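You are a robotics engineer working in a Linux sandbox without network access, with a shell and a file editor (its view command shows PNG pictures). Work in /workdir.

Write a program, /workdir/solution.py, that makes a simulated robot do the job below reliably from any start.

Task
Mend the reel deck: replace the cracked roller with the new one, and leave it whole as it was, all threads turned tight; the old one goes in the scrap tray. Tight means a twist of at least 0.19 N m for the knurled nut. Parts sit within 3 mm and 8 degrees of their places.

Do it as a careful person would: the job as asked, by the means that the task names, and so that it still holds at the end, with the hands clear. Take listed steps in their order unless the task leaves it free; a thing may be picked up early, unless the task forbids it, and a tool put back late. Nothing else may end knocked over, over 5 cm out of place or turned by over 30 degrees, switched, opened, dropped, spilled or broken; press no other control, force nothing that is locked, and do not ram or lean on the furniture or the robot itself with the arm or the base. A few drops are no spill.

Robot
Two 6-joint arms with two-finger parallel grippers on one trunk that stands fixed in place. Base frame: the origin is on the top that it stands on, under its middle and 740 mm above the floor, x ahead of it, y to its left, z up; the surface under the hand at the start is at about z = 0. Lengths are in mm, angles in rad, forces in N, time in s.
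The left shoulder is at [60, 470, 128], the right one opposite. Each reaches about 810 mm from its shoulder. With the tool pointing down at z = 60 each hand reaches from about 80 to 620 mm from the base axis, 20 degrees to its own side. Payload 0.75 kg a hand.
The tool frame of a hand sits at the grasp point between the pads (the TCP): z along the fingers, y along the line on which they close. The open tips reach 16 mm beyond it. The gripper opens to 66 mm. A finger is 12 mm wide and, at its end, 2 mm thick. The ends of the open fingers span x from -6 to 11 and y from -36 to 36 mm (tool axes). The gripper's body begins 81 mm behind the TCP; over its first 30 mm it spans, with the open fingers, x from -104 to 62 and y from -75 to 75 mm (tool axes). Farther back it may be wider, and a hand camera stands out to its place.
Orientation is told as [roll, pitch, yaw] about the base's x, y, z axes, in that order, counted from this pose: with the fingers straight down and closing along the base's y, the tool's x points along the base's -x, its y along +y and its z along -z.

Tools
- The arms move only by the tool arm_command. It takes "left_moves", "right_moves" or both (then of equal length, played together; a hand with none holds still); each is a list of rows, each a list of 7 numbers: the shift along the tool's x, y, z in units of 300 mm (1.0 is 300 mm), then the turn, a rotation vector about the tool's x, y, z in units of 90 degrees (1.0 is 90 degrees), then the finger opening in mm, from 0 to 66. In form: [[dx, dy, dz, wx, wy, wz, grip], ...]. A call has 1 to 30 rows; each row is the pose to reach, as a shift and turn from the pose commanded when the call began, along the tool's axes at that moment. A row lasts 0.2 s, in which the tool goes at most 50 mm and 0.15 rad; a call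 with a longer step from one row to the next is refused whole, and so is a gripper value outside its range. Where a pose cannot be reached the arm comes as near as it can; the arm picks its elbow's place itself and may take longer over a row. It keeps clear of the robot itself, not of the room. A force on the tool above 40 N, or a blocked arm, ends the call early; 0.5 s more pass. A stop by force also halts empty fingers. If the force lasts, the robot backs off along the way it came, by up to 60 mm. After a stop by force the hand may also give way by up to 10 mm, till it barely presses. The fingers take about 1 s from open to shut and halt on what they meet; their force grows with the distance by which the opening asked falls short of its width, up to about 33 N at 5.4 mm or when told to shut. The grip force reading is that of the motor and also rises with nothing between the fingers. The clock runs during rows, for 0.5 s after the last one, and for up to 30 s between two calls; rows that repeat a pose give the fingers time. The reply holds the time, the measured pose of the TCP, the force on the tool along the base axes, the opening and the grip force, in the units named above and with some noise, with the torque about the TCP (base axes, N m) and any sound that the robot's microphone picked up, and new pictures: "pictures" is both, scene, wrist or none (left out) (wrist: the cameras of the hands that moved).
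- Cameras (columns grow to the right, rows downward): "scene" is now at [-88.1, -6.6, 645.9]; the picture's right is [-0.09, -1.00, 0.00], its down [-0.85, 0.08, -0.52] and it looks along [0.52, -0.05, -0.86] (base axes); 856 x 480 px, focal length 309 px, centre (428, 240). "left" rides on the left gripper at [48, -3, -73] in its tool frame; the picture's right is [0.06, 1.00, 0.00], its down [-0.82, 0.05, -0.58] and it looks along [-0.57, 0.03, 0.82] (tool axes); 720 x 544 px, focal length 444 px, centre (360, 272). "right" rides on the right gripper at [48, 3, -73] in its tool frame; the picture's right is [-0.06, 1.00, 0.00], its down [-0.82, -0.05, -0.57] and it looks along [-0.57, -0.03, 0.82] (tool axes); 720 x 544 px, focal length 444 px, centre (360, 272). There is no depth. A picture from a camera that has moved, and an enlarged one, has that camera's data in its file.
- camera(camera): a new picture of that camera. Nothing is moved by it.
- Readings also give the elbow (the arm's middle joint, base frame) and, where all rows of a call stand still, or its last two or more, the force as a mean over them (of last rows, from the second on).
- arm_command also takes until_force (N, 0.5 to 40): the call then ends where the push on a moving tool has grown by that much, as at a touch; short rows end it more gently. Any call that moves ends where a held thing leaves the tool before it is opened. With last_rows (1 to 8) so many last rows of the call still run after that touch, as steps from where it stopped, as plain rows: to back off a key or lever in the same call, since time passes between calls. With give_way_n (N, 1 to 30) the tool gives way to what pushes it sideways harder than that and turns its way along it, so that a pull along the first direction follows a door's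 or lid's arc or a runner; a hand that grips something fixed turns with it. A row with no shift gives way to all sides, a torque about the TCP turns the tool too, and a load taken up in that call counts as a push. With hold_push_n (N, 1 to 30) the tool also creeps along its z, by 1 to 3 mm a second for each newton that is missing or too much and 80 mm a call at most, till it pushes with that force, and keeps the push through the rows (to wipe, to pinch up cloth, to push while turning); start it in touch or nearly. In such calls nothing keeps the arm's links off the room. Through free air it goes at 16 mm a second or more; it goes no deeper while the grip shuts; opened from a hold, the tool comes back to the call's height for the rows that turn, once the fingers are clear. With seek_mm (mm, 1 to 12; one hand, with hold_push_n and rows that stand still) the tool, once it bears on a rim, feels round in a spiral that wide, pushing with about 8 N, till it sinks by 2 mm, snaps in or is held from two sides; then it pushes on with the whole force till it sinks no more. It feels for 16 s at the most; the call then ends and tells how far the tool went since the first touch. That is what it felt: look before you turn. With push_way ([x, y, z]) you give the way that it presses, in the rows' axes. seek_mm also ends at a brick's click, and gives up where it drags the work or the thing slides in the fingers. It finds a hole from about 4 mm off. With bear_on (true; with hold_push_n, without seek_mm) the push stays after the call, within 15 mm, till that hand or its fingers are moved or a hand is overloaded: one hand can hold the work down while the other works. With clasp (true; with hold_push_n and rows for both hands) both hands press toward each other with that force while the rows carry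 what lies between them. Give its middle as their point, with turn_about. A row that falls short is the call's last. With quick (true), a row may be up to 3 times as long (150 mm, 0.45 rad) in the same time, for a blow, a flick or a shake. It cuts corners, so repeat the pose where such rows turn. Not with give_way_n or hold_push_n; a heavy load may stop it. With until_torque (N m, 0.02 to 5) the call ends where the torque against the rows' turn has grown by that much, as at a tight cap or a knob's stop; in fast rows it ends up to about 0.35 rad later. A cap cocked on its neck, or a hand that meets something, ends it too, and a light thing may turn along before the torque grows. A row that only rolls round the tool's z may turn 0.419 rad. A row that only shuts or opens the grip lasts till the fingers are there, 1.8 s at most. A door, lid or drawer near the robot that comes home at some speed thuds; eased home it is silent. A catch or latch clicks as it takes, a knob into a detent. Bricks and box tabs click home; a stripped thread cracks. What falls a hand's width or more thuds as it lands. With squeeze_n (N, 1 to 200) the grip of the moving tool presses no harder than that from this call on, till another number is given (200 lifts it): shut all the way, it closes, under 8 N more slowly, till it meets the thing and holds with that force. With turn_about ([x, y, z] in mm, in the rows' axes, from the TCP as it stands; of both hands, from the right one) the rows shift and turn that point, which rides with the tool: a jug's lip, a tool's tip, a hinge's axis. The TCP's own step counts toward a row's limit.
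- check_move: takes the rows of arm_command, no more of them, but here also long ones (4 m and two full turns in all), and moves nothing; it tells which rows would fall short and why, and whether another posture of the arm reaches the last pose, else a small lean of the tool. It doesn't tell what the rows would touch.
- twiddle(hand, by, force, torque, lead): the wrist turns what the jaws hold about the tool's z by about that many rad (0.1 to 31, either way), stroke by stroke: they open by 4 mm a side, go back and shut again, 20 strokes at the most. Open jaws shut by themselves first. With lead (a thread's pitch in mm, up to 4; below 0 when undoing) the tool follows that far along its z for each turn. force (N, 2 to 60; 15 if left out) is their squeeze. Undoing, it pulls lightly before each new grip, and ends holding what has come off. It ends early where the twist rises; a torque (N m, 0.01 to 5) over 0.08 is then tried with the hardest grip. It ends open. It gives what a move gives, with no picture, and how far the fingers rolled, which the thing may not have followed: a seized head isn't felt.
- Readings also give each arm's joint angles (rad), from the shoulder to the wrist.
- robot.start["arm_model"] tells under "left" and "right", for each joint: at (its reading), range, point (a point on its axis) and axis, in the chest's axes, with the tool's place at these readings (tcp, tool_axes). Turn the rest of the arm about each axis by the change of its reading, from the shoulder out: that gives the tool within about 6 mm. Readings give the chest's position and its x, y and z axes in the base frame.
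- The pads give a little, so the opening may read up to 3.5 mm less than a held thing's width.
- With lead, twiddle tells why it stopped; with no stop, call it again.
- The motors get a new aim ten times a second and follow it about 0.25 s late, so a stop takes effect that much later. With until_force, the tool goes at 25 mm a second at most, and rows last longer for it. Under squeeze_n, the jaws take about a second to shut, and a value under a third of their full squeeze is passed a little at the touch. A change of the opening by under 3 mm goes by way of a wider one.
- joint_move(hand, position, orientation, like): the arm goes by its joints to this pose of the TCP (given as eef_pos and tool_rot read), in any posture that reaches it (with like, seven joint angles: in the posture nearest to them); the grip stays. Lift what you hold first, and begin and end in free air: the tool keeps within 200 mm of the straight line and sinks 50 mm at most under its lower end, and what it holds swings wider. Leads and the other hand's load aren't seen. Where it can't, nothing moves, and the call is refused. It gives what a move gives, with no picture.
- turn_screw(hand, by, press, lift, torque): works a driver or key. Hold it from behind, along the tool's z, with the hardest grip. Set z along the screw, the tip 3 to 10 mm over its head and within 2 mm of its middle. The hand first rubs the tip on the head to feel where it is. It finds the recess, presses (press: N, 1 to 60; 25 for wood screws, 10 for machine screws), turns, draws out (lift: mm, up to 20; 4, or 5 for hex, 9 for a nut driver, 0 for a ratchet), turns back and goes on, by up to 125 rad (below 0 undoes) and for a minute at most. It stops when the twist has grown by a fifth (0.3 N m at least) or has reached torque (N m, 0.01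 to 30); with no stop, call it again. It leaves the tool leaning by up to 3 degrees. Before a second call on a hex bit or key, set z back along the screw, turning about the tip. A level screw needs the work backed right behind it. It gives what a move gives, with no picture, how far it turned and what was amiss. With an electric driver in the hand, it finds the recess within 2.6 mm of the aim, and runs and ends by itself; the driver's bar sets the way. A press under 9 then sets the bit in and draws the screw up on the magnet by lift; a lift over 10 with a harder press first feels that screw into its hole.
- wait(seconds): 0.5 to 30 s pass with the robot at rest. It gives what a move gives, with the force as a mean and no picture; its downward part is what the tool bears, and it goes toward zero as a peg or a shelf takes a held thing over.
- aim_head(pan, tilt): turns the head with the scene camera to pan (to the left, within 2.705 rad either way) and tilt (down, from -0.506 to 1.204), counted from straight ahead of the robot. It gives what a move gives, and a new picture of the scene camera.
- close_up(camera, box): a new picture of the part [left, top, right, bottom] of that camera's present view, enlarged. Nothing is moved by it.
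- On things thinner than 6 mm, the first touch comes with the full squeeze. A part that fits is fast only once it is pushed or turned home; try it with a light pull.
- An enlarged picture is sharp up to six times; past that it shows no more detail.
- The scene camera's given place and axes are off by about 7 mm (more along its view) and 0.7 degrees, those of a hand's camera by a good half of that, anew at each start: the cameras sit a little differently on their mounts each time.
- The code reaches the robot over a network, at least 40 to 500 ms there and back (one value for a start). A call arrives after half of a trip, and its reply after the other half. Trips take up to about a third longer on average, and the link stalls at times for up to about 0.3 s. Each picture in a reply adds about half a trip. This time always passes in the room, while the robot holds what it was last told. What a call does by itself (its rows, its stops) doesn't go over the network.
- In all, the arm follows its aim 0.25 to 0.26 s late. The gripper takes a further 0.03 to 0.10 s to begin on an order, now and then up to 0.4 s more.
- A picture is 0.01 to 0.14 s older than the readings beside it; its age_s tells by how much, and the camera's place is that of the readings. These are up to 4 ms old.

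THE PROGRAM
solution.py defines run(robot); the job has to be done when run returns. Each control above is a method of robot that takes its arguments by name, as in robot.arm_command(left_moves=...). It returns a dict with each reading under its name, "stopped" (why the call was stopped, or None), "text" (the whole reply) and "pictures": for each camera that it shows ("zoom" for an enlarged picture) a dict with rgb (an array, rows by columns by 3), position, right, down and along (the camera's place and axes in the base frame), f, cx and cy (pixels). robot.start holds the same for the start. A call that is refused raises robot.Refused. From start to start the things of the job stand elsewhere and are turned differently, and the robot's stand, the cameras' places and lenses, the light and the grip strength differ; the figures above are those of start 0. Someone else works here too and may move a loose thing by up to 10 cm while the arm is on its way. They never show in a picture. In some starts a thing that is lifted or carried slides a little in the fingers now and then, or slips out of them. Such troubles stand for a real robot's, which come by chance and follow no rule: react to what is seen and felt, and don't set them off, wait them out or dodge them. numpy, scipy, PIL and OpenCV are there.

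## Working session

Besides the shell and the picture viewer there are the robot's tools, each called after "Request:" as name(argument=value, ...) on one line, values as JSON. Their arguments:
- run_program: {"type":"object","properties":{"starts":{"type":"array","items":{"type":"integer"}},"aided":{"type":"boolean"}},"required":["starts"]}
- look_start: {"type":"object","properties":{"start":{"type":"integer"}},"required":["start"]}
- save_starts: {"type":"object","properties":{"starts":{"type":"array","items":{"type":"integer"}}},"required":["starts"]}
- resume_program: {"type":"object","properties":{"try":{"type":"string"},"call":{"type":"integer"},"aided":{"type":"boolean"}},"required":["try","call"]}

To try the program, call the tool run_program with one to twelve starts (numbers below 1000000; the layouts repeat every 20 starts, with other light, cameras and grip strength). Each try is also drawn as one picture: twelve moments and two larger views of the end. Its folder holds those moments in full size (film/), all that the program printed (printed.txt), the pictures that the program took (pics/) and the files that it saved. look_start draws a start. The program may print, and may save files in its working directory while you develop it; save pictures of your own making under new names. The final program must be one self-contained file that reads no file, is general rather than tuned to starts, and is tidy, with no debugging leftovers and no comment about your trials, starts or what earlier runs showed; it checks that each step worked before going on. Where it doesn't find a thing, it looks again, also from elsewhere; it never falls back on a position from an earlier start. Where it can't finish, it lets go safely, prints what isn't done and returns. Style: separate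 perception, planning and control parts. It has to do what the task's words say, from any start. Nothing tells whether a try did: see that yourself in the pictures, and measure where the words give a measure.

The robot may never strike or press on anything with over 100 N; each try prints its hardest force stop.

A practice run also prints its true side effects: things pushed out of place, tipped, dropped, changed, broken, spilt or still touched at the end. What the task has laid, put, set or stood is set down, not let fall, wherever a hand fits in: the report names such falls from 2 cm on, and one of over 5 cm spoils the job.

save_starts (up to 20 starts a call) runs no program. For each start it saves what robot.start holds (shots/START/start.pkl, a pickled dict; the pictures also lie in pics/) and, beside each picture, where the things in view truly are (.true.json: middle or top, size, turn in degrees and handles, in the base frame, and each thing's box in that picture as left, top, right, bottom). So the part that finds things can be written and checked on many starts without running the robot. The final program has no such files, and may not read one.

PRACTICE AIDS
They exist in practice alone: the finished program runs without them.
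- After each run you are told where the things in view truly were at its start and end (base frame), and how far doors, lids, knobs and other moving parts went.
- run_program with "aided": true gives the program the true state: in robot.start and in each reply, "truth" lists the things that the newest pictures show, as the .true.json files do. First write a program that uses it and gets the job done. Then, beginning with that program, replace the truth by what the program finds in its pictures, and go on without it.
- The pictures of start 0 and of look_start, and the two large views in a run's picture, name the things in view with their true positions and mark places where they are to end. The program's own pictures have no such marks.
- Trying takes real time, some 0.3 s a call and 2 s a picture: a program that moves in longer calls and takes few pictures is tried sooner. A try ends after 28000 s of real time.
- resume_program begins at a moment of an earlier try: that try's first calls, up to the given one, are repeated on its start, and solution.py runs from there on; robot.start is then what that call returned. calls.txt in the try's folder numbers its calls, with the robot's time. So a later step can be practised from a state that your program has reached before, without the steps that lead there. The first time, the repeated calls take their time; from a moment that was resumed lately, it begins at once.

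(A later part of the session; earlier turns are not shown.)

```bash
cd /workdir; head -42 $(ls -d runs/* | tail -1)/printed.txt | cut -c1-200; ls $(ls -d runs/* | tail -1)/pics/*.png | xargs -n1 basename | tr '\n' ' '
```

```text
   locate 220 231 [-1.34 -6.49  1.1 ] [-1.07 -2.05  3.42]
   locate 129 136 [ 0.11  0.37 -0.19] [ 0.25  0.05 -0.12]
   locate 117 126 [-0.22  0.25 -0.35] [-0.05 -0.02 -0.12]
58  t 100.1 true [327.15  43.93 124.66] rot [ 0.05 -0.  ] yaw -34 F [-4.8, 8.0, 0.1] M [0.05, 0.06, 0.03] w 38.1 0.0
   locate 114 126 [ 0.09 -0.05  0.22] [-0.02 -0.03  0.04]
   locate 83 94 [ 0.    0.01 -0.04] [ 0.04  0.02 -0.03]
[([328.0, 45.0, 111.0], 122.0, 0, [99.0, 122.0]), ([328.0, -105.0, 104.0], -90.0, 0, [93.0, 116.0])]
63 lifted t 104.6 true [329.44  44.49 137.54] rot [-0.06  0.08] yaw -34 F [-0.1, 0.0, -6.6] M [-0.27, -0.17, 0.0] w 25.1 22.1
   locate 89 103 [ 0.19 -0.17  0.24] [ 0.05 -0.    0.14]
[([327.0, 45.0, 136.0], 123.0, 0, [124.0, 147.0]), ([328.0, -105.0, 104.0], -90.0, 0, [93.0, 116.0])]
69 over t 111.5 true [171.14 170.22  37.98] rot [ 0.04 -0.27] yaw -34 F [-1.0, -1.6, 5.7] M [0.37, 0.04, -0.03] w 25.1 22.2
[([169.0, 171.0, 23.0], 121.0, 0, [11.0, 35.0]), ([328.0, -105.0, 104.0], -90.0, 0, [93.0, 116.0])]
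70 down t 113.4 true [170.24 169.92  26.38] rot [0.23 0.22] yaw -34 F [-1.9, 1.2, 15.5] M [0.4, 0.03, 0.0] w 25.1 22.5
[([168.0, 170.0, 12.0], 122.0, 0, [0.0, 23.0]), ([328.0, -105.0, 104.0], -90.0, 0, [93.0, 116.0])]
72 open t 114.3 true [170.14 169.32  23.78] rot [-0.04  0.13] yaw -34 F [-0.3, -1.7, 4.6] M [0.21, 0.01, -0.06] w 40.0 0.1
[([168.0, 170.0, 12.0], 122.0, 0, [0.0, 23.0]), ([328.0, -105.0, 104.0], -90.0, 0, [93.0, 116.0])]
   locate 221 225 [ 2.62 -3.9   0.67] [-1.55  0.52  2.86]
   locate 138 138 [ 0.09 -0.05 -0.32] [-0.12 -0.08  0.08]
   locate 123 130 [ 0.01 -0.05 -0.  ] [0.13 0.04 0.01]
    >> 136 arm_command right hand out of reach, approached as far as the arm can: row 2 (row 2: joint 6 at its end (1 is at the shoulder); short by 1.0 mm and 0.262 rad)
136  t 220.2 true [ 328.12 -105.99  125.05] rot [ 0.12 -0.19] yaw -128 F [8.8, 10.2, -0.4] M [-0.02, 0.1, -0.09] w 37.8 0.1
    >> 138 arm_command right hand out of reach, approached as far as the arm can: row 1 (row 1: joint 6 at its end (1 is at the shoulder); short by 1.0 mm and 0.087 rad)
    >> 139 arm_command right hand out of reach, approached as far as the arm can: row 1 (row 1: joint 6 at its end (1 is at the shoulder); short by 1.0 mm and 0.087 rad)
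    >> 140 arm_command right hand out of reach, approached as far as the arm can: row 1 (row 1: joint 6 at its end (1 is at the shoulder); short by 1.0 mm and 0.087 rad)
    >> 141 arm_command right hand out of reach, approached as far as the arm can: row 1 (row 1: joint 6 at its end (1 is at the shoulder); short by 1.0 mm and 0.087 rad)
    >> 142 arm_command right hand out of reach, approached as far as the arm can: row 1 (row 1: joint 6 at its end (1 is at the shoulder); short by 1.0 mm and 0.087 rad)
   locate 40 60 [ 0.52 -0.13  0.18] [-0.15 -0.38 -0.07]
   locate 30 49 [-0.16  0.07 -0.05] [ 0.08 -0.06 -0.01]
[([168.0, 170.0, 12.0], 122.0, 0, [0.0, 23.0]), ([328.0, -105.0, 111.0], 121.0, 2, [99.0, 123.0])]
146 lifted t 228.3 true [ 324.38 -102.75  142.98] rot [-0.25 -2.17] yaw -127 F [0.7, -0.3, -8.0] M [0.24, -0.19, -0.08] w 25.1 22.5
    >> 148 arm_command right hand out of reach, approached as far as the arm can: row 1 (row 1: joint 6 at its end (1 is at the shoulder); short by 1.0 mm and 0.087 rad)
    >> 149 arm_command right hand out of reach, approached as far as the arm can: row 1 (row 1: joint 6 at its end (1 is at the shoulder); short by 1.0 mm and 0.087 rad)
    >> 150 arm_command right hand out of reach, approached as far as the arm can: row 1 (row 1: joint 6 at its end (1 is at the shoulder); short by 1.0 mm and 0.087 rad)
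    >> 151 arm_command right hand out of reach, approached as far as the arm can: row 1 (row 1: joint 6 at its end (1 is at the shoulder); short by 3.0 mm and 0.087 rad)
    >> 152 arm_command right hand out of reach, approached as far as the arm can: row 1 (row 1: joint 6 at its end (1 is at the shoulder); short by 3.0 mm and 0.087 rad)
   locate 36 63 [-0.05  0.2   0.35] [-0.06  0.04  0.06]
[([168.0, 170.0, 12.0], 122.0, 0, [0.0, 23.0]), ([321.0, -99.0, 130.0], 123.0, 3, [117.0, 142.0])]
    >> 155 arm_command right hand out of reach, approached as far as the arm can: row 1 (row 1: joint 6 at its end (1 is at the shoulder); short by 6.0 mm and 0.087 rad)
    >> 156 arm_command right hand out of reach, approached as far as the arm can: row 1 (row 1: joint 6 at its end (1 is at the shoulder); short by 7.0 mm and 0.087 rad)
    >> 157 arm_command right hand out of reach, approached as far as the arm can: row 1 (row 1: joint 6 at its end (1 is at the shoulder); short by 7.0 mm and 0.087 rad)
    >> 158 arm_command right hand out of reach, approached as far as the arm can: row 1 (row 1: joint 6 at its end (1 is at the shoulder); short by 7.0 mm and 0.087 rad)
    >> 159 arm_command right hand out of reach, approached as far as the arm can: row 1 (row 1: joint 6 at its end (1 is at the shoulder); short by 7.0 mm and 0.087 rad)
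000_left.png 000_right.png 000_scene.png 006_left.png 013_left.png 015_left.png 077_left.png 079_left.png 083_left.png 088_left.png 091_left.png 094_left.png 097_left.png 101_right.png 105_right.png 107_right.png 174_right.png 176_right.png 184_right.png 198_right.png 201_right.png 208_right.png 216_right.png 219_right.png 224_right.png 229_right.png 233_right.png 237_right.png 240_right.png 242_right.png 244_right.png 246_right.png 249_right.png 251_right.png 253_right.png 256_scene.png 257_zoom.png 
```

```bash
cd /workdir && ls -la . src dev runs && cat src/a_geom.py
```

```text
.:
total 68
drwxr-xr-x  9 agent agent  4096 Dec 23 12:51 .
drwxr-xr-x 22 root  root   4096 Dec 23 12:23 ..
drwxr-xr-x  2 agent agent  4096 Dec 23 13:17 dev
drwxr-xr-x  2 agent agent  4096 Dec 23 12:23 pics
drwxr-xr-x 10 agent agent  4096 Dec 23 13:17 runs
drwxr-xr-x 22 agent agent  4096 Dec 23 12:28 shots
-rw-r--r--  1 agent agent 28351 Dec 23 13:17 solution.py
drwxr-xr-x  2 agent agent  4096 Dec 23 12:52 src
drwxr-xr-x  3 agent agent  4096 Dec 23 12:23 start0
drwxr-xr-x  2 agent agent  4096 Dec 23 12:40 view

dev:
total 108
drwxr-xr-x 2 agent agent 4096 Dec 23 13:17 .
drwxr-xr-x 9 agent agent 4096 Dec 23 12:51 ..
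-rw-r--r-- 1 agent agent 2167 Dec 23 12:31 base.py
-rw-r--r-- 1 agent agent 1069 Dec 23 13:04 dbg.py
-rw-r--r-- 1 agent agent  835 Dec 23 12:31 e1.py
-rw-r--r-- 1 agent agent 1895 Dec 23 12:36 e2.py
-rw-r--r-- 1 agent agent  839 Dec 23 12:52 e3.py
-rw-r--r-- 1 agent agent 1100 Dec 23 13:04 e4.py
-rw-r--r-- 1 agent agent 2105 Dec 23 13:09 e5.py
-rw-r--r-- 1 agent agent 2926 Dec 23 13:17 e6.py
-rw-r--r-- 1 agent agent 5205 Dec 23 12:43 edge.py
-rw-r--r-- 1 agent agent 1807 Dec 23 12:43 f1.py
-rw-r--r-- 1 agent agent 2382 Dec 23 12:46 f2.py
-rw-r--r-- 1 agent agent 7037 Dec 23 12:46 fing.pkl
-rw-r--r-- 1 agent agent 7071 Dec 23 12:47 fing2.pkl
-rw-r--r-- 1 agent agent 1975 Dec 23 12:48 j1.py
-rw-r--r-- 1 agent agent 1140 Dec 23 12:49 j2.py
-rw-r--r-- 1 agent agent  896 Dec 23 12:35 kin.py
-rw-r--r-- 1 agent agent 1987 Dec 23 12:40 m0.py
-rw-r--r-- 1 agent agent 2947 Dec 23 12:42 m1.py
-rwxr-xr-x 1 agent agent  118 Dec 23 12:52 mk.sh
-rw-r--r-- 1 agent agent 1060 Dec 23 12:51 t1.py
-rw-r--r-- 1 agent agent 1225 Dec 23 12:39 util.py
-rw-r--r-- 1 agent agent  583 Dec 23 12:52 x.py

runs:
total 40
drwxr-xr-x 10 agent agent 4096 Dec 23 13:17 .
drwxr-xr-x  9 agent agent 4096 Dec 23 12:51 ..
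drwxr-xr-x  4 agent agent 4096 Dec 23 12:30 002_start0
drwxr-xr-x  4 agent agent 4096 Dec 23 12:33 003_start0
drwxr-xr-x  4 agent agent 4096 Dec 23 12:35 004_start0
drwxr-xr-x  4 agent agent 4096 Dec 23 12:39 005_start0
drwxr-xr-x  4 agent agent 4096 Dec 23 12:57 006_start0
drwxr-xr-x  4 agent agent 4096 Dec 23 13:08 007_start0
drwxr-xr-x  4 agent agent 4096 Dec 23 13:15 008_start0
drwxr-xr-x  4 agent agent 4096 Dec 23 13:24 009_start0

src:
total 36
drwxr-xr-x 2 agent agent  4096 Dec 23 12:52 .
drwxr-xr-x 9 agent agent  4096 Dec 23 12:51 ..
-rw-r--r-- 1 agent agent  3421 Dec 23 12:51 a_geom.py
-rw-r--r-- 1 agent agent 11155 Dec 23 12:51 b_vision.py
-rw-r--r-- 1 agent agent  2748 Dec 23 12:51 c_things.py
-rw-r--r-- 1 agent agent  6449 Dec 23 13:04 e_hand.py
"""Replace the cracked pinch roller of the reel deck.

Lengths are in mm, angles in rad. Poses are 4 x 4 matrices in the base frame.
The file has four parts: geometry, perception, planning and control.
"""
import cv2
import numpy as np
from scipy.spatial.transform import Rotation


class Trouble(Exception):
    """A step could not be done."""


# ---------------------------------------------------------------- geometry

TOOL_DOWN = np.diag([-1.0, 1.0, -1.0])
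SIDE = {"right": 1, "left": -1}
UPPER_ARM, FOREARM, WRIST, ELBOW_BEND = 305.9, 300.0, 199.75, 0.1974
TIP = 16.0


def turn(axis, angle):
    c, s = np.cos(angle), np.sin(angle)
    i, j = {"x": (1, 2), "y": (2, 0), "z": (0, 1)}[axis]
    m = np.eye(3)
    m[i, i], m[i, j], m[j, i], m[j, j] = c, -s, s, c
    return m


def from_rotvec(vector):
    return Rotation.from_rotvec(vector).as_matrix()


def to_rotvec(matrix):
    return Rotation.from_matrix(matrix).as_rotvec()


def pose(position=(0, 0, 0), axes=None):
    m = np.eye(4)
    m[:3, 3] = position
    if axes is not None:
        m[:3, :3] = axes
    return m


def inverse(p):
    return pose(-p[:3, :3].T @ p[:3, 3], p[:3, :3].T)


def apply(p, points):
    return np.asarray(points, float) @ p[:3, :3].T + p[:3, 3]


def shifted(p, shift):
    return pose(p[:3, 3] + shift, p[:3, :3])


def raised(p, height):
    return shifted(p, (0, 0, height))


def upright(position, yaw=0.0):
    return pose(position, turn("z", yaw))


def pointing_down(position, yaw=0.0):
    return pose(position, turn("z", yaw) @ TOOL_DOWN)


def yaw_of(p):
    return float(np.arctan2(-p[0, 1], p[1, 1]))


def lean_of(p):
    return float(np.arccos(min(1.0, abs(p[2, 2]))))


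def wrapped(angle, period=2 * np.pi):
    return (angle + period / 2) % period - period / 2


def between(a, b, share):
    axes = from_rotvec(share * to_rotvec(b[:3, :3] @ a[:3, :3].T)) @ a[:3, :3]
    return pose(a[:3, 3] + share * (b[:3, 3] - a[:3, 3]), axes)


def gap(a, b):
    """Distance and angle between two poses."""
    return (float(np.linalg.norm(a[:3, 3] - b[:3, 3])),
            float(np.linalg.norm(to_rotvec(a[:3, :3].T @ b[:3, :3]))))


def shoulder(side):
    return np.array([60.0, -470.0 * SIDE[side], 128.0])


def tool_pose(side, q):
    s = SIDE[side]
    heading = turn("z", s * q[0])
    fore = heading @ turn("y", q[1] + q[2])
    axes = fore @ turn("z", s * q[3]) @ turn("y", q[4]) @ turn("z", s * q[5])
    upper = heading @ turn("y", q[1] + ELBOW_BEND)
    return pose(shoulder(side) + UPPER_ARM * upper[:, 2] + FOREARM * fore[:, 2] + WRIST * axes[:, 2], axes)


def joint_angles(side, tool):
    """Elbow-up joint angles for a tool pose; a pose too far away gives the stretched arm."""
    s = SIDE[side]
    w = tool[:3, 3] - WRIST * tool[:3, 2] - shoulder(side)
    heading = np.arctan2(w[1], w[0])
    elbow = np.arccos(np.clip((w @ w - UPPER_ARM ** 2 - FOREARM ** 2) / (2 * UPPER_ARM * FOREARM), -1, 1))
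    upper = np.arctan2(np.hypot(w[0], w[1]), w[2]) - np.arctan2(
        FOREARM * np.sin(elbow), UPPER_ARM + FOREARM * np.cos(elbow))
    rest = (turn("z", heading) @ turn("y", upper + elbow)).T @ tool[:3, :3]
    a, b, c = Rotation.from_matrix(rest).as_euler("ZYZ")
    return np.array([s * heading, upper - ELBOW_BEND, elbow + ELBOW_BEND, s * a, b, s * c])


def reachable(side, tool):
    q = joint_angles(side, tool)
    return q[2] > 0.42 and q[4] < 2.1 and abs(q[5]) < 2.9 and q[1] > -1.2
```

```bash
cd /workdir && cat src/b_vision.py src/c_things.py
```

```text
# -------------------------------------------------------------- perception

DARK, TEAL, WOOD, LINE, RING, BRASS, RED, ANY = range(8)


class View:
    """A picture with the pose that its camera is believed to have."""

    def __init__(self, picture, camera=None):
        self.rgb = picture["rgb"]
        self.f = picture["f"]
        self.centre = np.array([picture["cx"], picture["cy"]]) - 0.5
        u, _, v = np.linalg.svd(np.c_[picture["right"], picture["down"], picture["along"]])
        self.told = pose(picture["position"], u @ v)
        self.camera = self.told if camera is None else camera
        smooth = cv2.GaussianBlur(self.rgb.astype(np.float32), (0, 0), 0.8)
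        log = np.log(smooth + 12)
        self.light = smooth.mean(2)
        self.shade = log.mean(2)
        self.green = log[..., 1] - log[..., 0]
        self.warm = log[..., 0] - log[..., 2]
        self.hidden = np.zeros(self.light.shape, np.uint8)

    def project(self, points):
        c = apply(inverse(self.camera), points)
        return self.centre + self.f * c[..., :2] / np.maximum(c[..., 2:], 1.0)

    def on_plane(self, pixels, height):
        """Where the rays through these pixels meet a level plane."""
        flat = (np.asarray(pixels, float) - self.centre) / self.f
        rays = np.concatenate([flat, np.ones(flat.shape[:-1] + (1,))], -1) @ self.camera[:3, :3].T
        return self.camera[:3, 3] + rays * (height - self.camera[2, 3]) / np.minimum(rays[..., 2:], -1e-3)

    def shows(self, points, margin=4):
        uv = self.project(points)
        h, w = self.light.shape
        inside = (uv >= margin).all(-1) & (uv[..., 0] < w - 1 - margin) & (uv[..., 1] < h - 1 - margin)
        u, v = np.moveaxis(np.clip(np.round(uv), 0, (w - 1, h - 1)).astype(int), -1, 0)
        return inside & (self.hidden[v, u] == 0) & (apply(inverse(self.camera), points)[..., 2] > 20)

    def hide(self, points):
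        """Mark the hull of these points as covered by something nearer."""
        uv = np.clip(np.round(self.project(points)), -5000, 5000).astype(np.int32)
        cv2.fillConvexPoly(self.hidden, cv2.convexHull(uv), 1)


class Outline:
    """Points on the edges of a thing, in its own frame.

    Each row holds a point, the edge's direction, the outward normal, the kind
    of contrast, and the depth of the wall under it. A wall that faces the
    camera shows its foot as the silhouette, one that faces away its top.
    """

    def __init__(self, *parts):
        self.rows = np.vstack([p.rows if isinstance(p, Outline) else p for p in parts])
        self.kind = self.rows[:, 9].astype(int)

    def seen_from(self, view, place):
        point, along, normal = self.rows[:, :3].copy(), self.rows[:, 3:6], self.rows[:, 6:9]
        eye = apply(inverse(place), view.camera[:3, 3])
        point[:, 2] -= self.rows[:, 10] * (((eye - point) * normal).sum(1) > 0)
        return apply(place, point), along @ place[:3, :3].T, normal @ place[:3, :3].T


def line_edge(a, b, count, normal, kind, wall=0.0):
    a, b = np.array(a, float), np.array(b, float)
    rest = np.r_[(b - a) / np.linalg.norm(b - a), normal, kind, wall]
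    return np.c_[np.linspace(a, b, count), np.tile(rest, (count, 1))]


def round_edge(centre, radius, count, kind, wall=0.0):
    angle = np.arange(count) * 2 * np.pi / count
    normal = np.c_[np.cos(angle), np.sin(angle), 0 * angle]
    along = np.c_[-np.sin(angle), np.cos(angle), 0 * angle]
    return np.c_[centre + radius * normal, along, normal, np.tile([kind, wall], (count, 1))]


def box_edges(x0, x1, y0, y1, z, spacing, kind, wall=0.0, corner=2.5):
    nx, ny = (max(3, round(d / spacing)) for d in (x1 - x0, y1 - y0))
    return np.vstack(
        [line_edge((x, y0 + corner, z), (x, y1 - corner, z), ny, (s, 0, 0), kind, wall) for x, s in ((x0, -1), (x1, 1))]
        + [line_edge((x0 + corner, y, z), (x1 - corner, y, z), nx, (0, s, 0), kind, wall) for y, s in ((y0, -1), (y1, 1))])


def image_normals(view, points, along, normals):
    uv = view.project(points)
    tangent = view.project(points + 0.2 * along) - uv
    n = np.c_[tangent[:, 1], -tangent[:, 0]]
    n /= np.linalg.norm(n, axis=1, keepdims=True) + 1e-9
    return uv, n * np.sign(((view.project(points + 0.2 * normals) - uv) * n).sum(1, keepdims=True))


def find_edges(view, outline, place, reach):
    """Search across each edge point for the expected contrast, up to `reach` pixels away."""
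    points, along, normals = outline.seen_from(view, place)
    uv, n = image_normals(view, points, along, normals)
    steps = np.arange(-reach - 2, reach + 2.01, 0.5)
    profiles = 0
    for aside in (-1.5, 0, 1.5):
        at = ((uv + aside * n[:, ::-1] * (-1, 1))[:, None] + steps[:, None] * n[:, None]).astype(np.float32)
        profiles += np.array([cv2.remap(c, at[..., 0], at[..., 1], cv2.INTER_LINEAR, borderMode=cv2.BORDER_REPLICATE)
                              for c in (view.light, view.shade, view.green, view.warm)]) / 3
    light, shade, green, warm = profiles[:, :, 6:-2] - profiles[:, :, 2:-6]
    light = light / (profiles[0].max(1, keepdims=True) + 12)
    valley = (profiles[1, :, :-8] + profiles[1, :, 8:]) / 2 - profiles[1, :, 4:-4]
    score = np.choose(outline.kind[:, None], [
        1.5 * light, -1.5 * green, -warm, 1.5 * valley, -1.5 * valley, -warm, green,
        np.sqrt(shade ** 2 + green ** 2 + warm ** 2)])
    best = np.clip(score.argmax(1), 1, score.shape[1] - 2)
    a, b, c = (score[np.arange(len(best)), best + k] for k in (-1, 0, 1))
    offset = steps[4:-4][best] + 0.5 * np.clip((a - c) / (2 * np.minimum(a - 2 * b + c, -1e-6)), -1, 1)
    shown = view.shows(points)
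    return points, uv + offset[:, None] * n, n, shown & (b > 0.12) & (b >= a) & (b >= c), shown


class Fit:
    """The pose of a thing, with how many of its edge points were found and how many are in view."""

    def __init__(self, place, found=0, shown=0):
        self.place, self.found, self.shown = place, found, shown

    def good(self, count, share):
        return self.found >= count and self.found >= share * self.shown


def align(view, outline, guess, spread, pivot=None, start=None, reaches=(10, 6, 4, 3, 3), slack=1.2):
    """Fit the pose of an outline to a picture.

    `spread` tells how far it may be from `guess`: three turns about `pivot`, then three shifts.
    """
    pivot = apply(inverse(guess), guess[:3, 3] if pivot is None else pivot)
    weight = np.asarray(spread, float) ** -2
    place = guess if start is None else start
    axes, eye = view.camera[:3, :3], view.camera[:3, 3]
    for reach in reaches:
        points, pixels, n, ok, shown = find_edges(view, outline, place, reach)
        local, pixels, n = apply(inverse(place), points[ok]), pixels[ok], n[ok]
        for _ in range(6):
            points, middle = apply(place, local), apply(place, pivot)
            c = (points - eye) @ axes
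            miss = ((view.centre + view.f * c[:, :2] / c[:, 2:] - pixels) * n).sum(1)
            slope = view.f / c[:, 2:] * np.c_[n, -(n * c[:, :2]).sum(1) / c[:, 2]] @ axes.T
            jacobian = np.c_[np.cross(points - middle, slope), slope]
            trust = (1 + (miss / max(slack, reach / 2.5)) ** 2) ** -2
            back = np.r_[to_rotvec(guess[:3, :3] @ place[:3, :3].T), apply(guess, pivot) - middle]
            step = np.linalg.solve(jacobian.T @ (jacobian * trust[:, None]) + np.diag(weight),
                                   weight * back - jacobian.T @ (trust * miss))
            place = pose(middle + step[3:], from_rotvec(step[:3])) @ pose(-middle) @ place
    return Fit(place, int((np.abs(miss) < slack).sum()), int(shown.sum()))


def rough_poses(view, outline, guess, span=72, keep=4):
    """Likely poses when the guess may be many pixels off: slide, turn and scale the outline over the picture."""
    shrink, pad = 4, 60
    fields = {}
    for kind, channel in ((DARK, view.shade), (TEAL, -view.green), (WOOD, -view.warm)):
        small = cv2.resize(channel, None, fx=1 / shrink, fy=1 / shrink, interpolation=cv2.INTER_AREA)
        g = np.stack(np.gradient(cv2.GaussianBlur(small, (0, 0), 0.9))[::-1], -1)
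        g = g / (np.linalg.norm(g, axis=-1, keepdims=True) + 0.05) * (view.hidden[::shrink, ::shrink, None] == 0)
        fields[kind] = np.pad(g, ((pad, pad), (pad, pad), (0, 0)))
    s = span // shrink
    distance = np.linalg.norm(guess[:3, 3] - view.camera[:3, 3])
    found = []
    for roll in np.linspace(-0.12, 0.12, 7):
        for nearer in np.linspace(-0.06, 0.06, 5):
            place = view.camera @ upright((0, 0, nearer * distance), roll) @ inverse(view.camera) @ guess
            uv, normals = image_normals(view, *outline.seen_from(view, place))
            votes = np.zeros((2 * s + 1, 2 * s + 1))
            for (u, v), n, kind in zip(np.round((uv + 0.5) / shrink - 0.5).astype(int) + pad, normals, outline.kind):
                if kind in fields and s <= u < fields[kind].shape[1] - s and s <= v < fields[kind].shape[0] - s:
                    votes += np.maximum(fields[kind][v - s:v + s + 1, u - s:u + s + 1] @ n, 0) ** 2
            dv, du = (np.array(np.unravel_index(votes.argmax(), votes.shape)) - s) * shrink / view.f
            slide = view.camera @ pose(axes=from_rotvec((-dv, du, 0))) @ inverse(view.camera)
            found.append((votes.max(), slide @ place))
    return [place for _, place in sorted(found, key=lambda f: -f[0])[:keep]]


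def finger_outline(opening):
    edges = (((5, 0, 16.2), (-3, -0.1, 15.9), 6, (0, -1, 0.3)),
             ((-3.73, 0.55, 10), (-21.19, 5.44, -38), 14, (0, -1, 0)),
             ((8.75, 2.81, 14), (14.47, 14.85, -14), 14, (1, 0, 1)))
    out = np.array([0, opening / 2, 0])
    return Outline(*[line_edge((a + out) * (1, s, 1), (b + out) * (1, s, 1), count, np.multiply(n, (1, s, 1)), DARK)
                     for s in (1, -1) for a, b, count, n in edges])


def hide_fingers(view, tool, opening):
    hull = np.array([(7, -1, 17), (-7.5, -1, 17), (10, 3, 17), (-26, 5, -48), (18, 18, -17), (24, 4, -25),
                     (24, 75, -36), (-26, 75, -48), (-10, 75, -70), (-20, 7, -70)], float)
    for s in (1, -1):
        view.hide(apply(tool, (hull + (0, opening / 2, 0)) * (1, s, 1)))


def find_mount(picture, told_mount, opening):
    """The pose of a hand's camera in its tool frame, from the silhouettes of the fingers."""
    view = View(picture, np.eye(4))
    outline, guess = finger_outline(opening), inverse(told_mount)
    points, along, normals = outline.seen_from(view, guess)
    n = image_normals(view, points, along, normals)[1]
    g = np.stack(np.gradient(cv2.GaussianBlur(view.shade, (0, 0), 3))[::-1], -1)
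    g /= np.linalg.norm(g, axis=-1, keepdims=True) + 0.03
    grid = np.mgrid[-9:9.1:1, -9:9.1:1, -20:20.1:2].reshape(3, -1).T
    uv = np.round(view.project(points + grid[:, None])).astype(int)
    votes = (g[uv[..., 1].clip(0, g.shape[0] - 1), uv[..., 0].clip(0, g.shape[1] - 1)] * n).sum(-1).clip(0).sum(1)
    fit = align(view, outline, guess, (0.015, 0.015, 0.015, 8, 8, 18), pivot=np.zeros(3),
                start=shifted(guess, grid[votes.argmax()]), reaches=(8, 5, 3, 3))
    return Fit(inverse(fit.place), fit.found, fit.shown)


# The deck's frame lies under its middle, with x toward the reels. Each part's frame lies in its foot.
PLATE = 62.6
STUDS = {"left": np.array([-42.0, 75.0, 93.0]), "right": np.array([-42.0, -75.0, 93.0])}
COVER_SEAT = np.array([-42.0, 0.0, 90.0])
NUT_RADIUS, NUT_HEIGHT = 13.0, 23.0
ROLLER_RADIUS, ROLLER_HEIGHT = 15.0, 18.0

DECK = Outline(
    box_edges(81.0, 101.5, -17.5, 17.5, PLATE, 4.4, DARK),
    box_edges(-108.2, -81.1, -112.6, -55.6, PLATE, 4.4, LINE),
    *[round_edge((60.4, s * 70.25, 67.5), 29.9, 32, DARK, 3.7) for s in (1, -1)],
    *[round_edge((60.4, s * 70.25, 69.0), 23.0, 24, RING) for s in (1, -1)],
    *[line_edge((-105, s * 125.5, 62.1), (105, s * 125.5, 62.1), 24, (0, -s, 0), WOOD) for s in (1, -1)],
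    *[line_edge((x, y - 7, 67.7), (x, y + 7, 67.7), 4, (s, 0, 0), DARK, 3.5)
      for y in np.arange(5) * 25 - 4.85 for x, s in ((-105.0, -1), (-87.6, 1))],
    *[line_edge((-101, y, 67.7), (-91, y, 67.7), 4, (0, s, 0), DARK, 3.5) for y, s in ((-15.85, -1), (106.15, 1))])
COVER = Outline(
    line_edge((28, -88, 3), (28, 88, 3), 24, (1, 0, 0), TEAL, 2.8),
    *[line_edge((-25, s * 92, 3), (25, s * 92, 3), 10, (0, s, 0), TEAL, 2.8) for s in (1, -1)],
    *[line_edge((-28, s * 67, 3), (-28, s * 89, 3), 5, (-1, 0, 0), TEAL, 2.8) for s in (1, -1)])
CLOSED_DECK = Outline(DECK, COVER.rows + np.r_[COVER_SEAT, np.zeros(8)])


def blobs(mask, least):
    count, labels, stats, _ = cv2.connectedComponentsWithStats(mask.astype(np.uint8))
    return [np.argwhere(labels == k)[:, ::-1] for k in range(1, count) if stats[k, cv2.CC_STAT_AREA] >= least]


def footprints(view, mask, height, least=30):
    """For each patch on the bench: its pose (y along the long side), width and length at this height."""
    found = []
    for pixels in blobs(mask, least):
        points = view.on_plane(pixels, height)[:, :2]
        (x, y), (width, length), degrees = cv2.minAreaRect(points.astype(np.float32))
        if width > length:
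            width, length, degrees = length, width, degrees + 90
        if 60 < x < 620 and abs(y) < 620:
            found.append((upright((x, y, height), wrapped(np.radians(degrees), np.pi)), width, length))
    return found


def teal_patches(view):
    return footprints(view, view.green - np.median(view.green) > 0.3, 95.0)


def rough_deck(view):
    for place, width, length in teal_patches(view):
        if 40 < width < 90 and 150 < length < 220:
            return upright(apply(place, (-COVER_SEAT[0], 0, -95.0)), yaw_of(place))
    return None


def fit_deck(view, outline, guess, spread, pivot, wide):
    starts = rough_poses(view, outline, guess) if wide else [guess]
    return max((align(view, outline, guess, spread, pivot, start) for start in starts), key=lambda f: f.found)
```

```bash
cd /workdir && cat src/e_hand.py dev/mk.sh dev/dbg.py dev/x.py dev/e6.py dev/util.py
```

```text
# ----------------------------------------------------------------- control

class Link:
    """The robot, with its newest readings."""

    def __init__(self, robot):
        self.robot = robot
        self.readings = robot.start

    def call(self, name, **arguments):
        try:
            reply = getattr(self.robot, name)(**arguments)
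        except self.robot.Refused as refusal:
            raise Trouble(f"{name} was refused: {refusal}") from refusal
        if "left_eef_pos" in reply:
            self.readings = reply
        return reply


class Hand:
    """One arm. Takes true poses, and makes up for its reading error and its joints' friction."""

    SHOULDER_GIVE = 0.0076

    def __init__(self, link, side):
        self.link, self.side = link, side
        self.opening = 66.0
        self.mount = inverse(self.told()) @ View(link.readings["pictures"][side]).told
        self.error_shift, self.error_turn = np.zeros(3), np.eye(3)
        self.rest_rising = np.array([-2.0, 10.0, 0.0, -3.0, -3.0, -4.0]) / 1000
        self.rest_falling = np.array([2.0, 38.0, 8.0, 3.0, 3.0, 4.0]) / 1000
        self.lose_aim()

    def reading(self, name):
        return self.link.readings[f"{self.side}_{name}"]

    def told(self):
        return pose(self.reading("eef_pos"), Rotation.from_euler("xyz", self.reading("tool_rot")).as_matrix() @ TOOL_DOWN)

    def heading(self, tool):
        offset = tool[:3, 3] - shoulder(self.side)
        return turn("z", np.arctan2(offset[1], offset[0]))

    def error_at(self, tool):
        heading = self.heading(tool)
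        return heading @ self.error_turn @ heading.T

    def true(self):
        told = self.told()
        return pose(told[:3, 3] + self.error_shift, self.error_at(told) @ told[:3, :3])

    def as_told(self, tool):
        return pose(tool[:3, 3] - self.error_shift, self.error_at(tool).T @ tool[:3, :3])

    def correct(self, tool):
        """Take this as the true pose that goes with the present readings."""
        told = self.told()
        heading = self.heading(told)
        self.error_shift = tool[:3, 3] - told[:3, 3]
        self.error_turn = heading.T @ tool[:3, :3] @ told[:3, :3].T @ heading

    def reaches(self, tool):
        return reachable(self.side, self.as_told(tool))

    def lose_aim(self):
        """The robot has changed the commanded pose itself: estimate it from the motors' torque."""
        told = self.told()
        lever = (told[:3, 3] - WRIST * told[:3, 2] - shoulder(self.side)) / 1000
        torque = np.cross(lever, self.reading("ft_force")) @ self.heading(told)[:, 1]
        lag = (self.rest_rising + self.rest_falling) / 2
        lag[1] += self.SHOULDER_GIVE * (torque - 0.5)
        self.aim, self.aim_known = joint_angles(self.side, told) - lag, False

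    def renew_aim(self):
        """In free air, command the estimated aim outright, so that it is known again."""
        if not self.aim_known:
            aim = tool_pose(self.side, self.aim)
            self.link.call("joint_move", hand=self.side, position=aim[:3, 3].tolist(),
                           orientation=Rotation.from_matrix(aim[:3, :3] @ TOOL_DOWN).as_euler("xyz").tolist(),
                           like=list(self.reading("joint angles")))
            self.aim_known = True

    def send(self, aims, **options):
        start = inverse(tool_pose(self.side, self.aim))
        steps = [start @ tool_pose(self.side, aim) for aim in aims]
        rows = [[*(s[:3, 3] / 300).tolist(), *(to_rotvec(s[:3, :3]) / (np.pi / 2)).tolist(), float(self.opening)]
                for s in steps]
        reply = self.link.call("arm_command", **{f"{self.side}_moves": rows}, **options)
        self.aim = aims[-1]
        if reply["stopped"] or "out of reach" in reply["text"] or "hold_push_n" in options:
            self.lose_aim()
        return reply

    def move(self, target, step=22.0, free=True, **options):
        """Go straight to a true pose. Only a move through free air teaches about friction."""
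        here, goal = self.told(), self.as_told(target)
        distance, angle = gap(here, goal)
        count = int(np.clip(np.ceil(max(distance / step, angle / 0.09)), 1, 29))
        q, aim, way, aims = joint_angles(self.side, here), self.aim, np.zeros(6), []
        for k in range(count):
            wanted = joint_angles(self.side, between(here, goal, (k + 1) / count))
            moves = np.abs(wanted - q) > 0.0012
            way = np.where(moves, np.sign(wanted - q), way)
            q = np.where(moves, wanted, q)
            aim = np.where(moves, q - np.where(way > 0, self.rest_rising, self.rest_falling), aim)
            aims.append(aim)
        known = self.aim_known
        reply = self.send(aims + aims[-1:], **options)
        if free and known and self.aim_known:
            lag = joint_angles(self.side, self.told()) - self.aim
            self.rest_rising += 0.7 * (way > 0) * np.clip(lag - self.rest_rising, -0.012, 0.012)
            self.rest_falling += 0.7 * (way < 0) * np.clip(lag - self.rest_falling, -0.012, 0.012)
        return reply

    def settle(self, target, across=0.8, height=2.0, tries=5):
        """Move through free air, and correct until the readings agree."""
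        self.renew_aim()
        for _ in range(tries):
            if self.move(target)["stopped"]:
                raise Trouble(f"the {self.side} hand met something on its way")
            miss = self.true()[:3, 3] - target[:3, 3]
            if np.hypot(*miss[:2]) < across and abs(miss[2]) < height and gap(self.true(), target)[1] < 0.015:
                break

    def grip(self, opening, **options):
        self.opening = opening
        return self.send([self.aim], **options)

    def roll(self, angle, step=0.4, **options):
        """Turn the last joint alone; positive is clockwise seen from above."""
        count = int(np.ceil(abs(angle) / step))
        change = np.array([0, 0, 0, 0, 0, SIDE[self.side] * angle / count])
        return self.send([self.aim + change * k for k in (*range(1, count + 1), count)], **options)

    def wrist(self):
        """The last joint's angle, counted as in roll."""
        return SIDE[self.side] * self.reading("joint angles")[-1]

    def look(self):
        picture = self.link.call("camera", camera=self.side)["pictures"][self.side]
        view = View(picture, self.true() @ self.mount)
        hide_fingers(view, self.true(), self.reading("gripper_width"))
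        return view

#!/bin/bash
cd /workdir; cat src/[a-e]_*.py dev/dbg.py dev/x.py dev/$1.py > solution.py; python3 -c "import solution"

import pickle
np.set_printoptions(linewidth=200,suppress=True,precision=2)
LOG=[]
KNOWN=('clock','left_','right_','chest','head pan','left joints','right joints')
_call=Link.call
def _logged(self,name,**kw):
    r=_call(self,name,**kw)
    LOG.append((len(LOG)+1,name,kw,{k:v for k,v in r.items() if k!='pictures'}))
    for l in r['text'].split('\n'):
        if l and l!='taken' and not l.startswith(KNOWN) and 'f, cx and cy' not in l: print('    >>',len(LOG),name,l)
    return r
Link.call=_logged
def show(h,tag=''):
    t=h.true(); print(len(LOG),tag,'t',h.link.readings['clock'],'true',t[:3,3],'rot',np.degrees(to_rotvec(t[:3,:3]@TOOL_DOWN@turn('z',-yaw_of(t))))[:2],'yaw %.0f'%np.degrees(yaw_of(t)),'F',h.reading('ft_force'),'M',h.reading('moment'),'w',h.reading('gripper_width'),h.reading('gripper_force'))
def truth(link,*names):
    for t in link.readings.get('truth',[]):
        if t['name'] in names: print('      T',t['name'],t.get('centre'),t.get('yaw'),t.get('tilt'),t.get('foot_top_z'),t.get('size'))
def save(): pickle.dump(LOG,open('log.pkl','wb'))
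def setup(robot,deckxy=(370,-30)):
    link=Link(robot); H={s:Hand(link,s) for s in SIDE}
    for s,h in H.items():
        h.mount=find_mount(robot.start['pictures'][s],h.mount,66).place
    return link,H,upright((*deckxy,0))
def locate(h,deck,outline,wide=False):
    v=h.look()
    f=fit_deck(v,outline,deck,(0.08,0.08,0.08,15,15,15) if wide else (0.01,0.01,0.01,3,3,3),h.true()[:3,3],wide)
    old=h.true(); h.correct(deck@inverse(f.place)@h.true())
    print('   locate',f.found,f.shown,h.true()[:3,3]-old[:3,3],np.degrees(to_rotvec(h.true()[:3,:3]@old[:3,:3].T)))
    return v
def things(link,name):
    return [(t['centre'],t['yaw'],t['tilt'],t['foot_top_z']) for t in link.readings.get('truth',[]) if t['name']==name]
def unscrew(h,deck):
    stud=apply(deck,STUDS[h.side]); yaw=0.6*SIDE[h.side]
    h.settle(pointing_down(stud+(-20,0,100),yaw),3,3); locate(h,deck,CLOSED_DECK,True)
    h.grip(38)
    h.settle(pointing_down(stud+(0,0,50),yaw)); locate(h,deck,CLOSED_DECK)
    h.settle(pointing_down(stud+(0,0,26),yaw)); locate(h,deck,CLOSED_DECK)
    rise=0
    for k in range(8):
        h.roll(2.6-h.wrist()); h.settle(pointing_down(stud+(0,0,26+rise),yaw_of(h.true())))
        h.grip(0,squeeze_n=25); h.roll(-2.6-h.wrist()); rise+=5.2/6.28
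        h.grip(38)
    h.roll(-yaw+yaw_of(h.true())) ; show(h)
    h.settle(pointing_down(stud+(0,0,26+6),yaw)); locate(h,deck,CLOSED_DECK); h.grip(0); locate(h,deck,CLOSED_DECK); print(things(h.link,'knurled nut'))
    h.move(raised(h.true(),14),step=3,free=False,until_force=12); show(h,'lifted')
    h.settle(pointing_down(stud+(0,0,60),yaw),3,3); locate(h,deck,CLOSED_DECK); print(things(h.link,'knurled nut'))
def park(h,xy,z,yaw,name,op):
    h.settle(pointing_down((*xy,150),yaw),3,3); h.settle(pointing_down((*xy,z+12),yaw),2,1); h.look(); show(h,'over'); print(things(h.link,name))
    h.move(pointing_down((*xy,z-2),yaw),step=3,free=False); show(h,'down'); print(things(h.link,name))
    h.grip(op); h.look(); show(h,'open'); h.settle(pointing_down((*xy,z+45),yaw),3,3); h.look(); print(things(h.link,name)); h.settle(pointing_down((*xy,160),yaw),3,3); h.look()
def run(robot):
    link,H,deck=setup(robot)
    try:
        H['right'].settle(pointing_down((280,-350,230)),5,5)
        h=H['left']; unscrew(h,deck); park(h,(170,170),26,-0.6,'knurled nut',40); h.settle(pointing_down((280,350,230)),5,5)
        h=H['right']; unscrew(h,deck); park(h,(170,-190),26,0.6,'knurled nut',40)
        c=apply(deck,COVER_SEAT)
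        h.settle(pointing_down(c+(0,0,70),1.57),3,3); locate(h,deck,CLOSED_DECK)
        h.settle(pointing_down(c+(0,0,45),1.57)); locate(h,deck,CLOSED_DECK)
        h.settle(pointing_down(c+(0,0,22),1.57)); h.grip(0,squeeze_n=200); locate(h,deck,CLOSED_DECK); show(h,'cover')
        h.move(raised(h.true(),25),step=3,free=False,until_force=15); show(h,'lifted'); print(things(link,'head cover'))
        h.settle(pointing_down(c+(0,0,65),1.57),3,3); locate(h,deck,DECK); print(things(link,'head cover'))
        park(h,(160,-40),32,1.57,'head cover',40)
        for d,yaw in(((-40,-30,110),0),((0,-60,100),1.57),((0,-30,60),1.57),((0,-30,60),0.6)):
            h.settle(pointing_down(c+d,yaw),3,3); locate(h,deck,DECK)
        truth(link,'cracked roller','head cover')
        h.settle(pointing_down((280,-350,230)),5,5)
        v=View(link.call('aim_head',pan=0.0,tilt=1.05)['pictures']['scene']); u,w=v.project(c)
        link.call('close_up',camera='scene',box=[int(u-75),int(w-42),int(u+75),int(w+42)])
    finally: save()
import sys,glob,json,os
sys.path.insert(0,'/workdir/dev')
exec(open('/workdir/dev/base.py').read()); exec(open('/workdir/dev/kin.py').read())
from PIL import Image, ImageDraw
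np.set_printoptions(linewidth=200,suppress=True,precision=3)
def load(run): return pickle.load(open(glob.glob(f'/workdir/runs/{run:03d}_*')[0]+'/log.pkl','rb'))
def rdir(run): return glob.glob(f'/workdir/runs/{run:03d}_*')[0]
def pic(f):
    j=json.load(open(f[:-4]+'.json')); p={k:(np.array(v) if isinstance(v,list) else v) for k,v in j.items()}
    p['rgb']=np.array(Image.open(f).convert('RGB')); return p
def sheet(files,out,cols=3,scale=0.6,labels=None):
    ims=[Image.open(f).convert('RGB') if isinstance(f,str) else Image.fromarray(f) for f in files]
    w=int(max(i.width for i in ims)*scale); h=int(max(i.height for i in ims)*scale)
    W=Image.new('RGB',(w*cols,h*((len(ims)+cols-1)//cols))); d=ImageDraw.Draw(W)
    for k,im in enumerate(ims):
        W.paste(im.resize((int(im.width*scale),int(im.height*scale)),Image.LANCZOS),((k%cols)*w,(k//cols)*h))
        lab=labels[k] if labels else (os.path.basename(files[k]) if isinstance(files[k],str) else '')
        d.text(((k%cols)*w+3,(k//cols)*h+3),lab,fill=(255,255,0))
    W.save(out)
```

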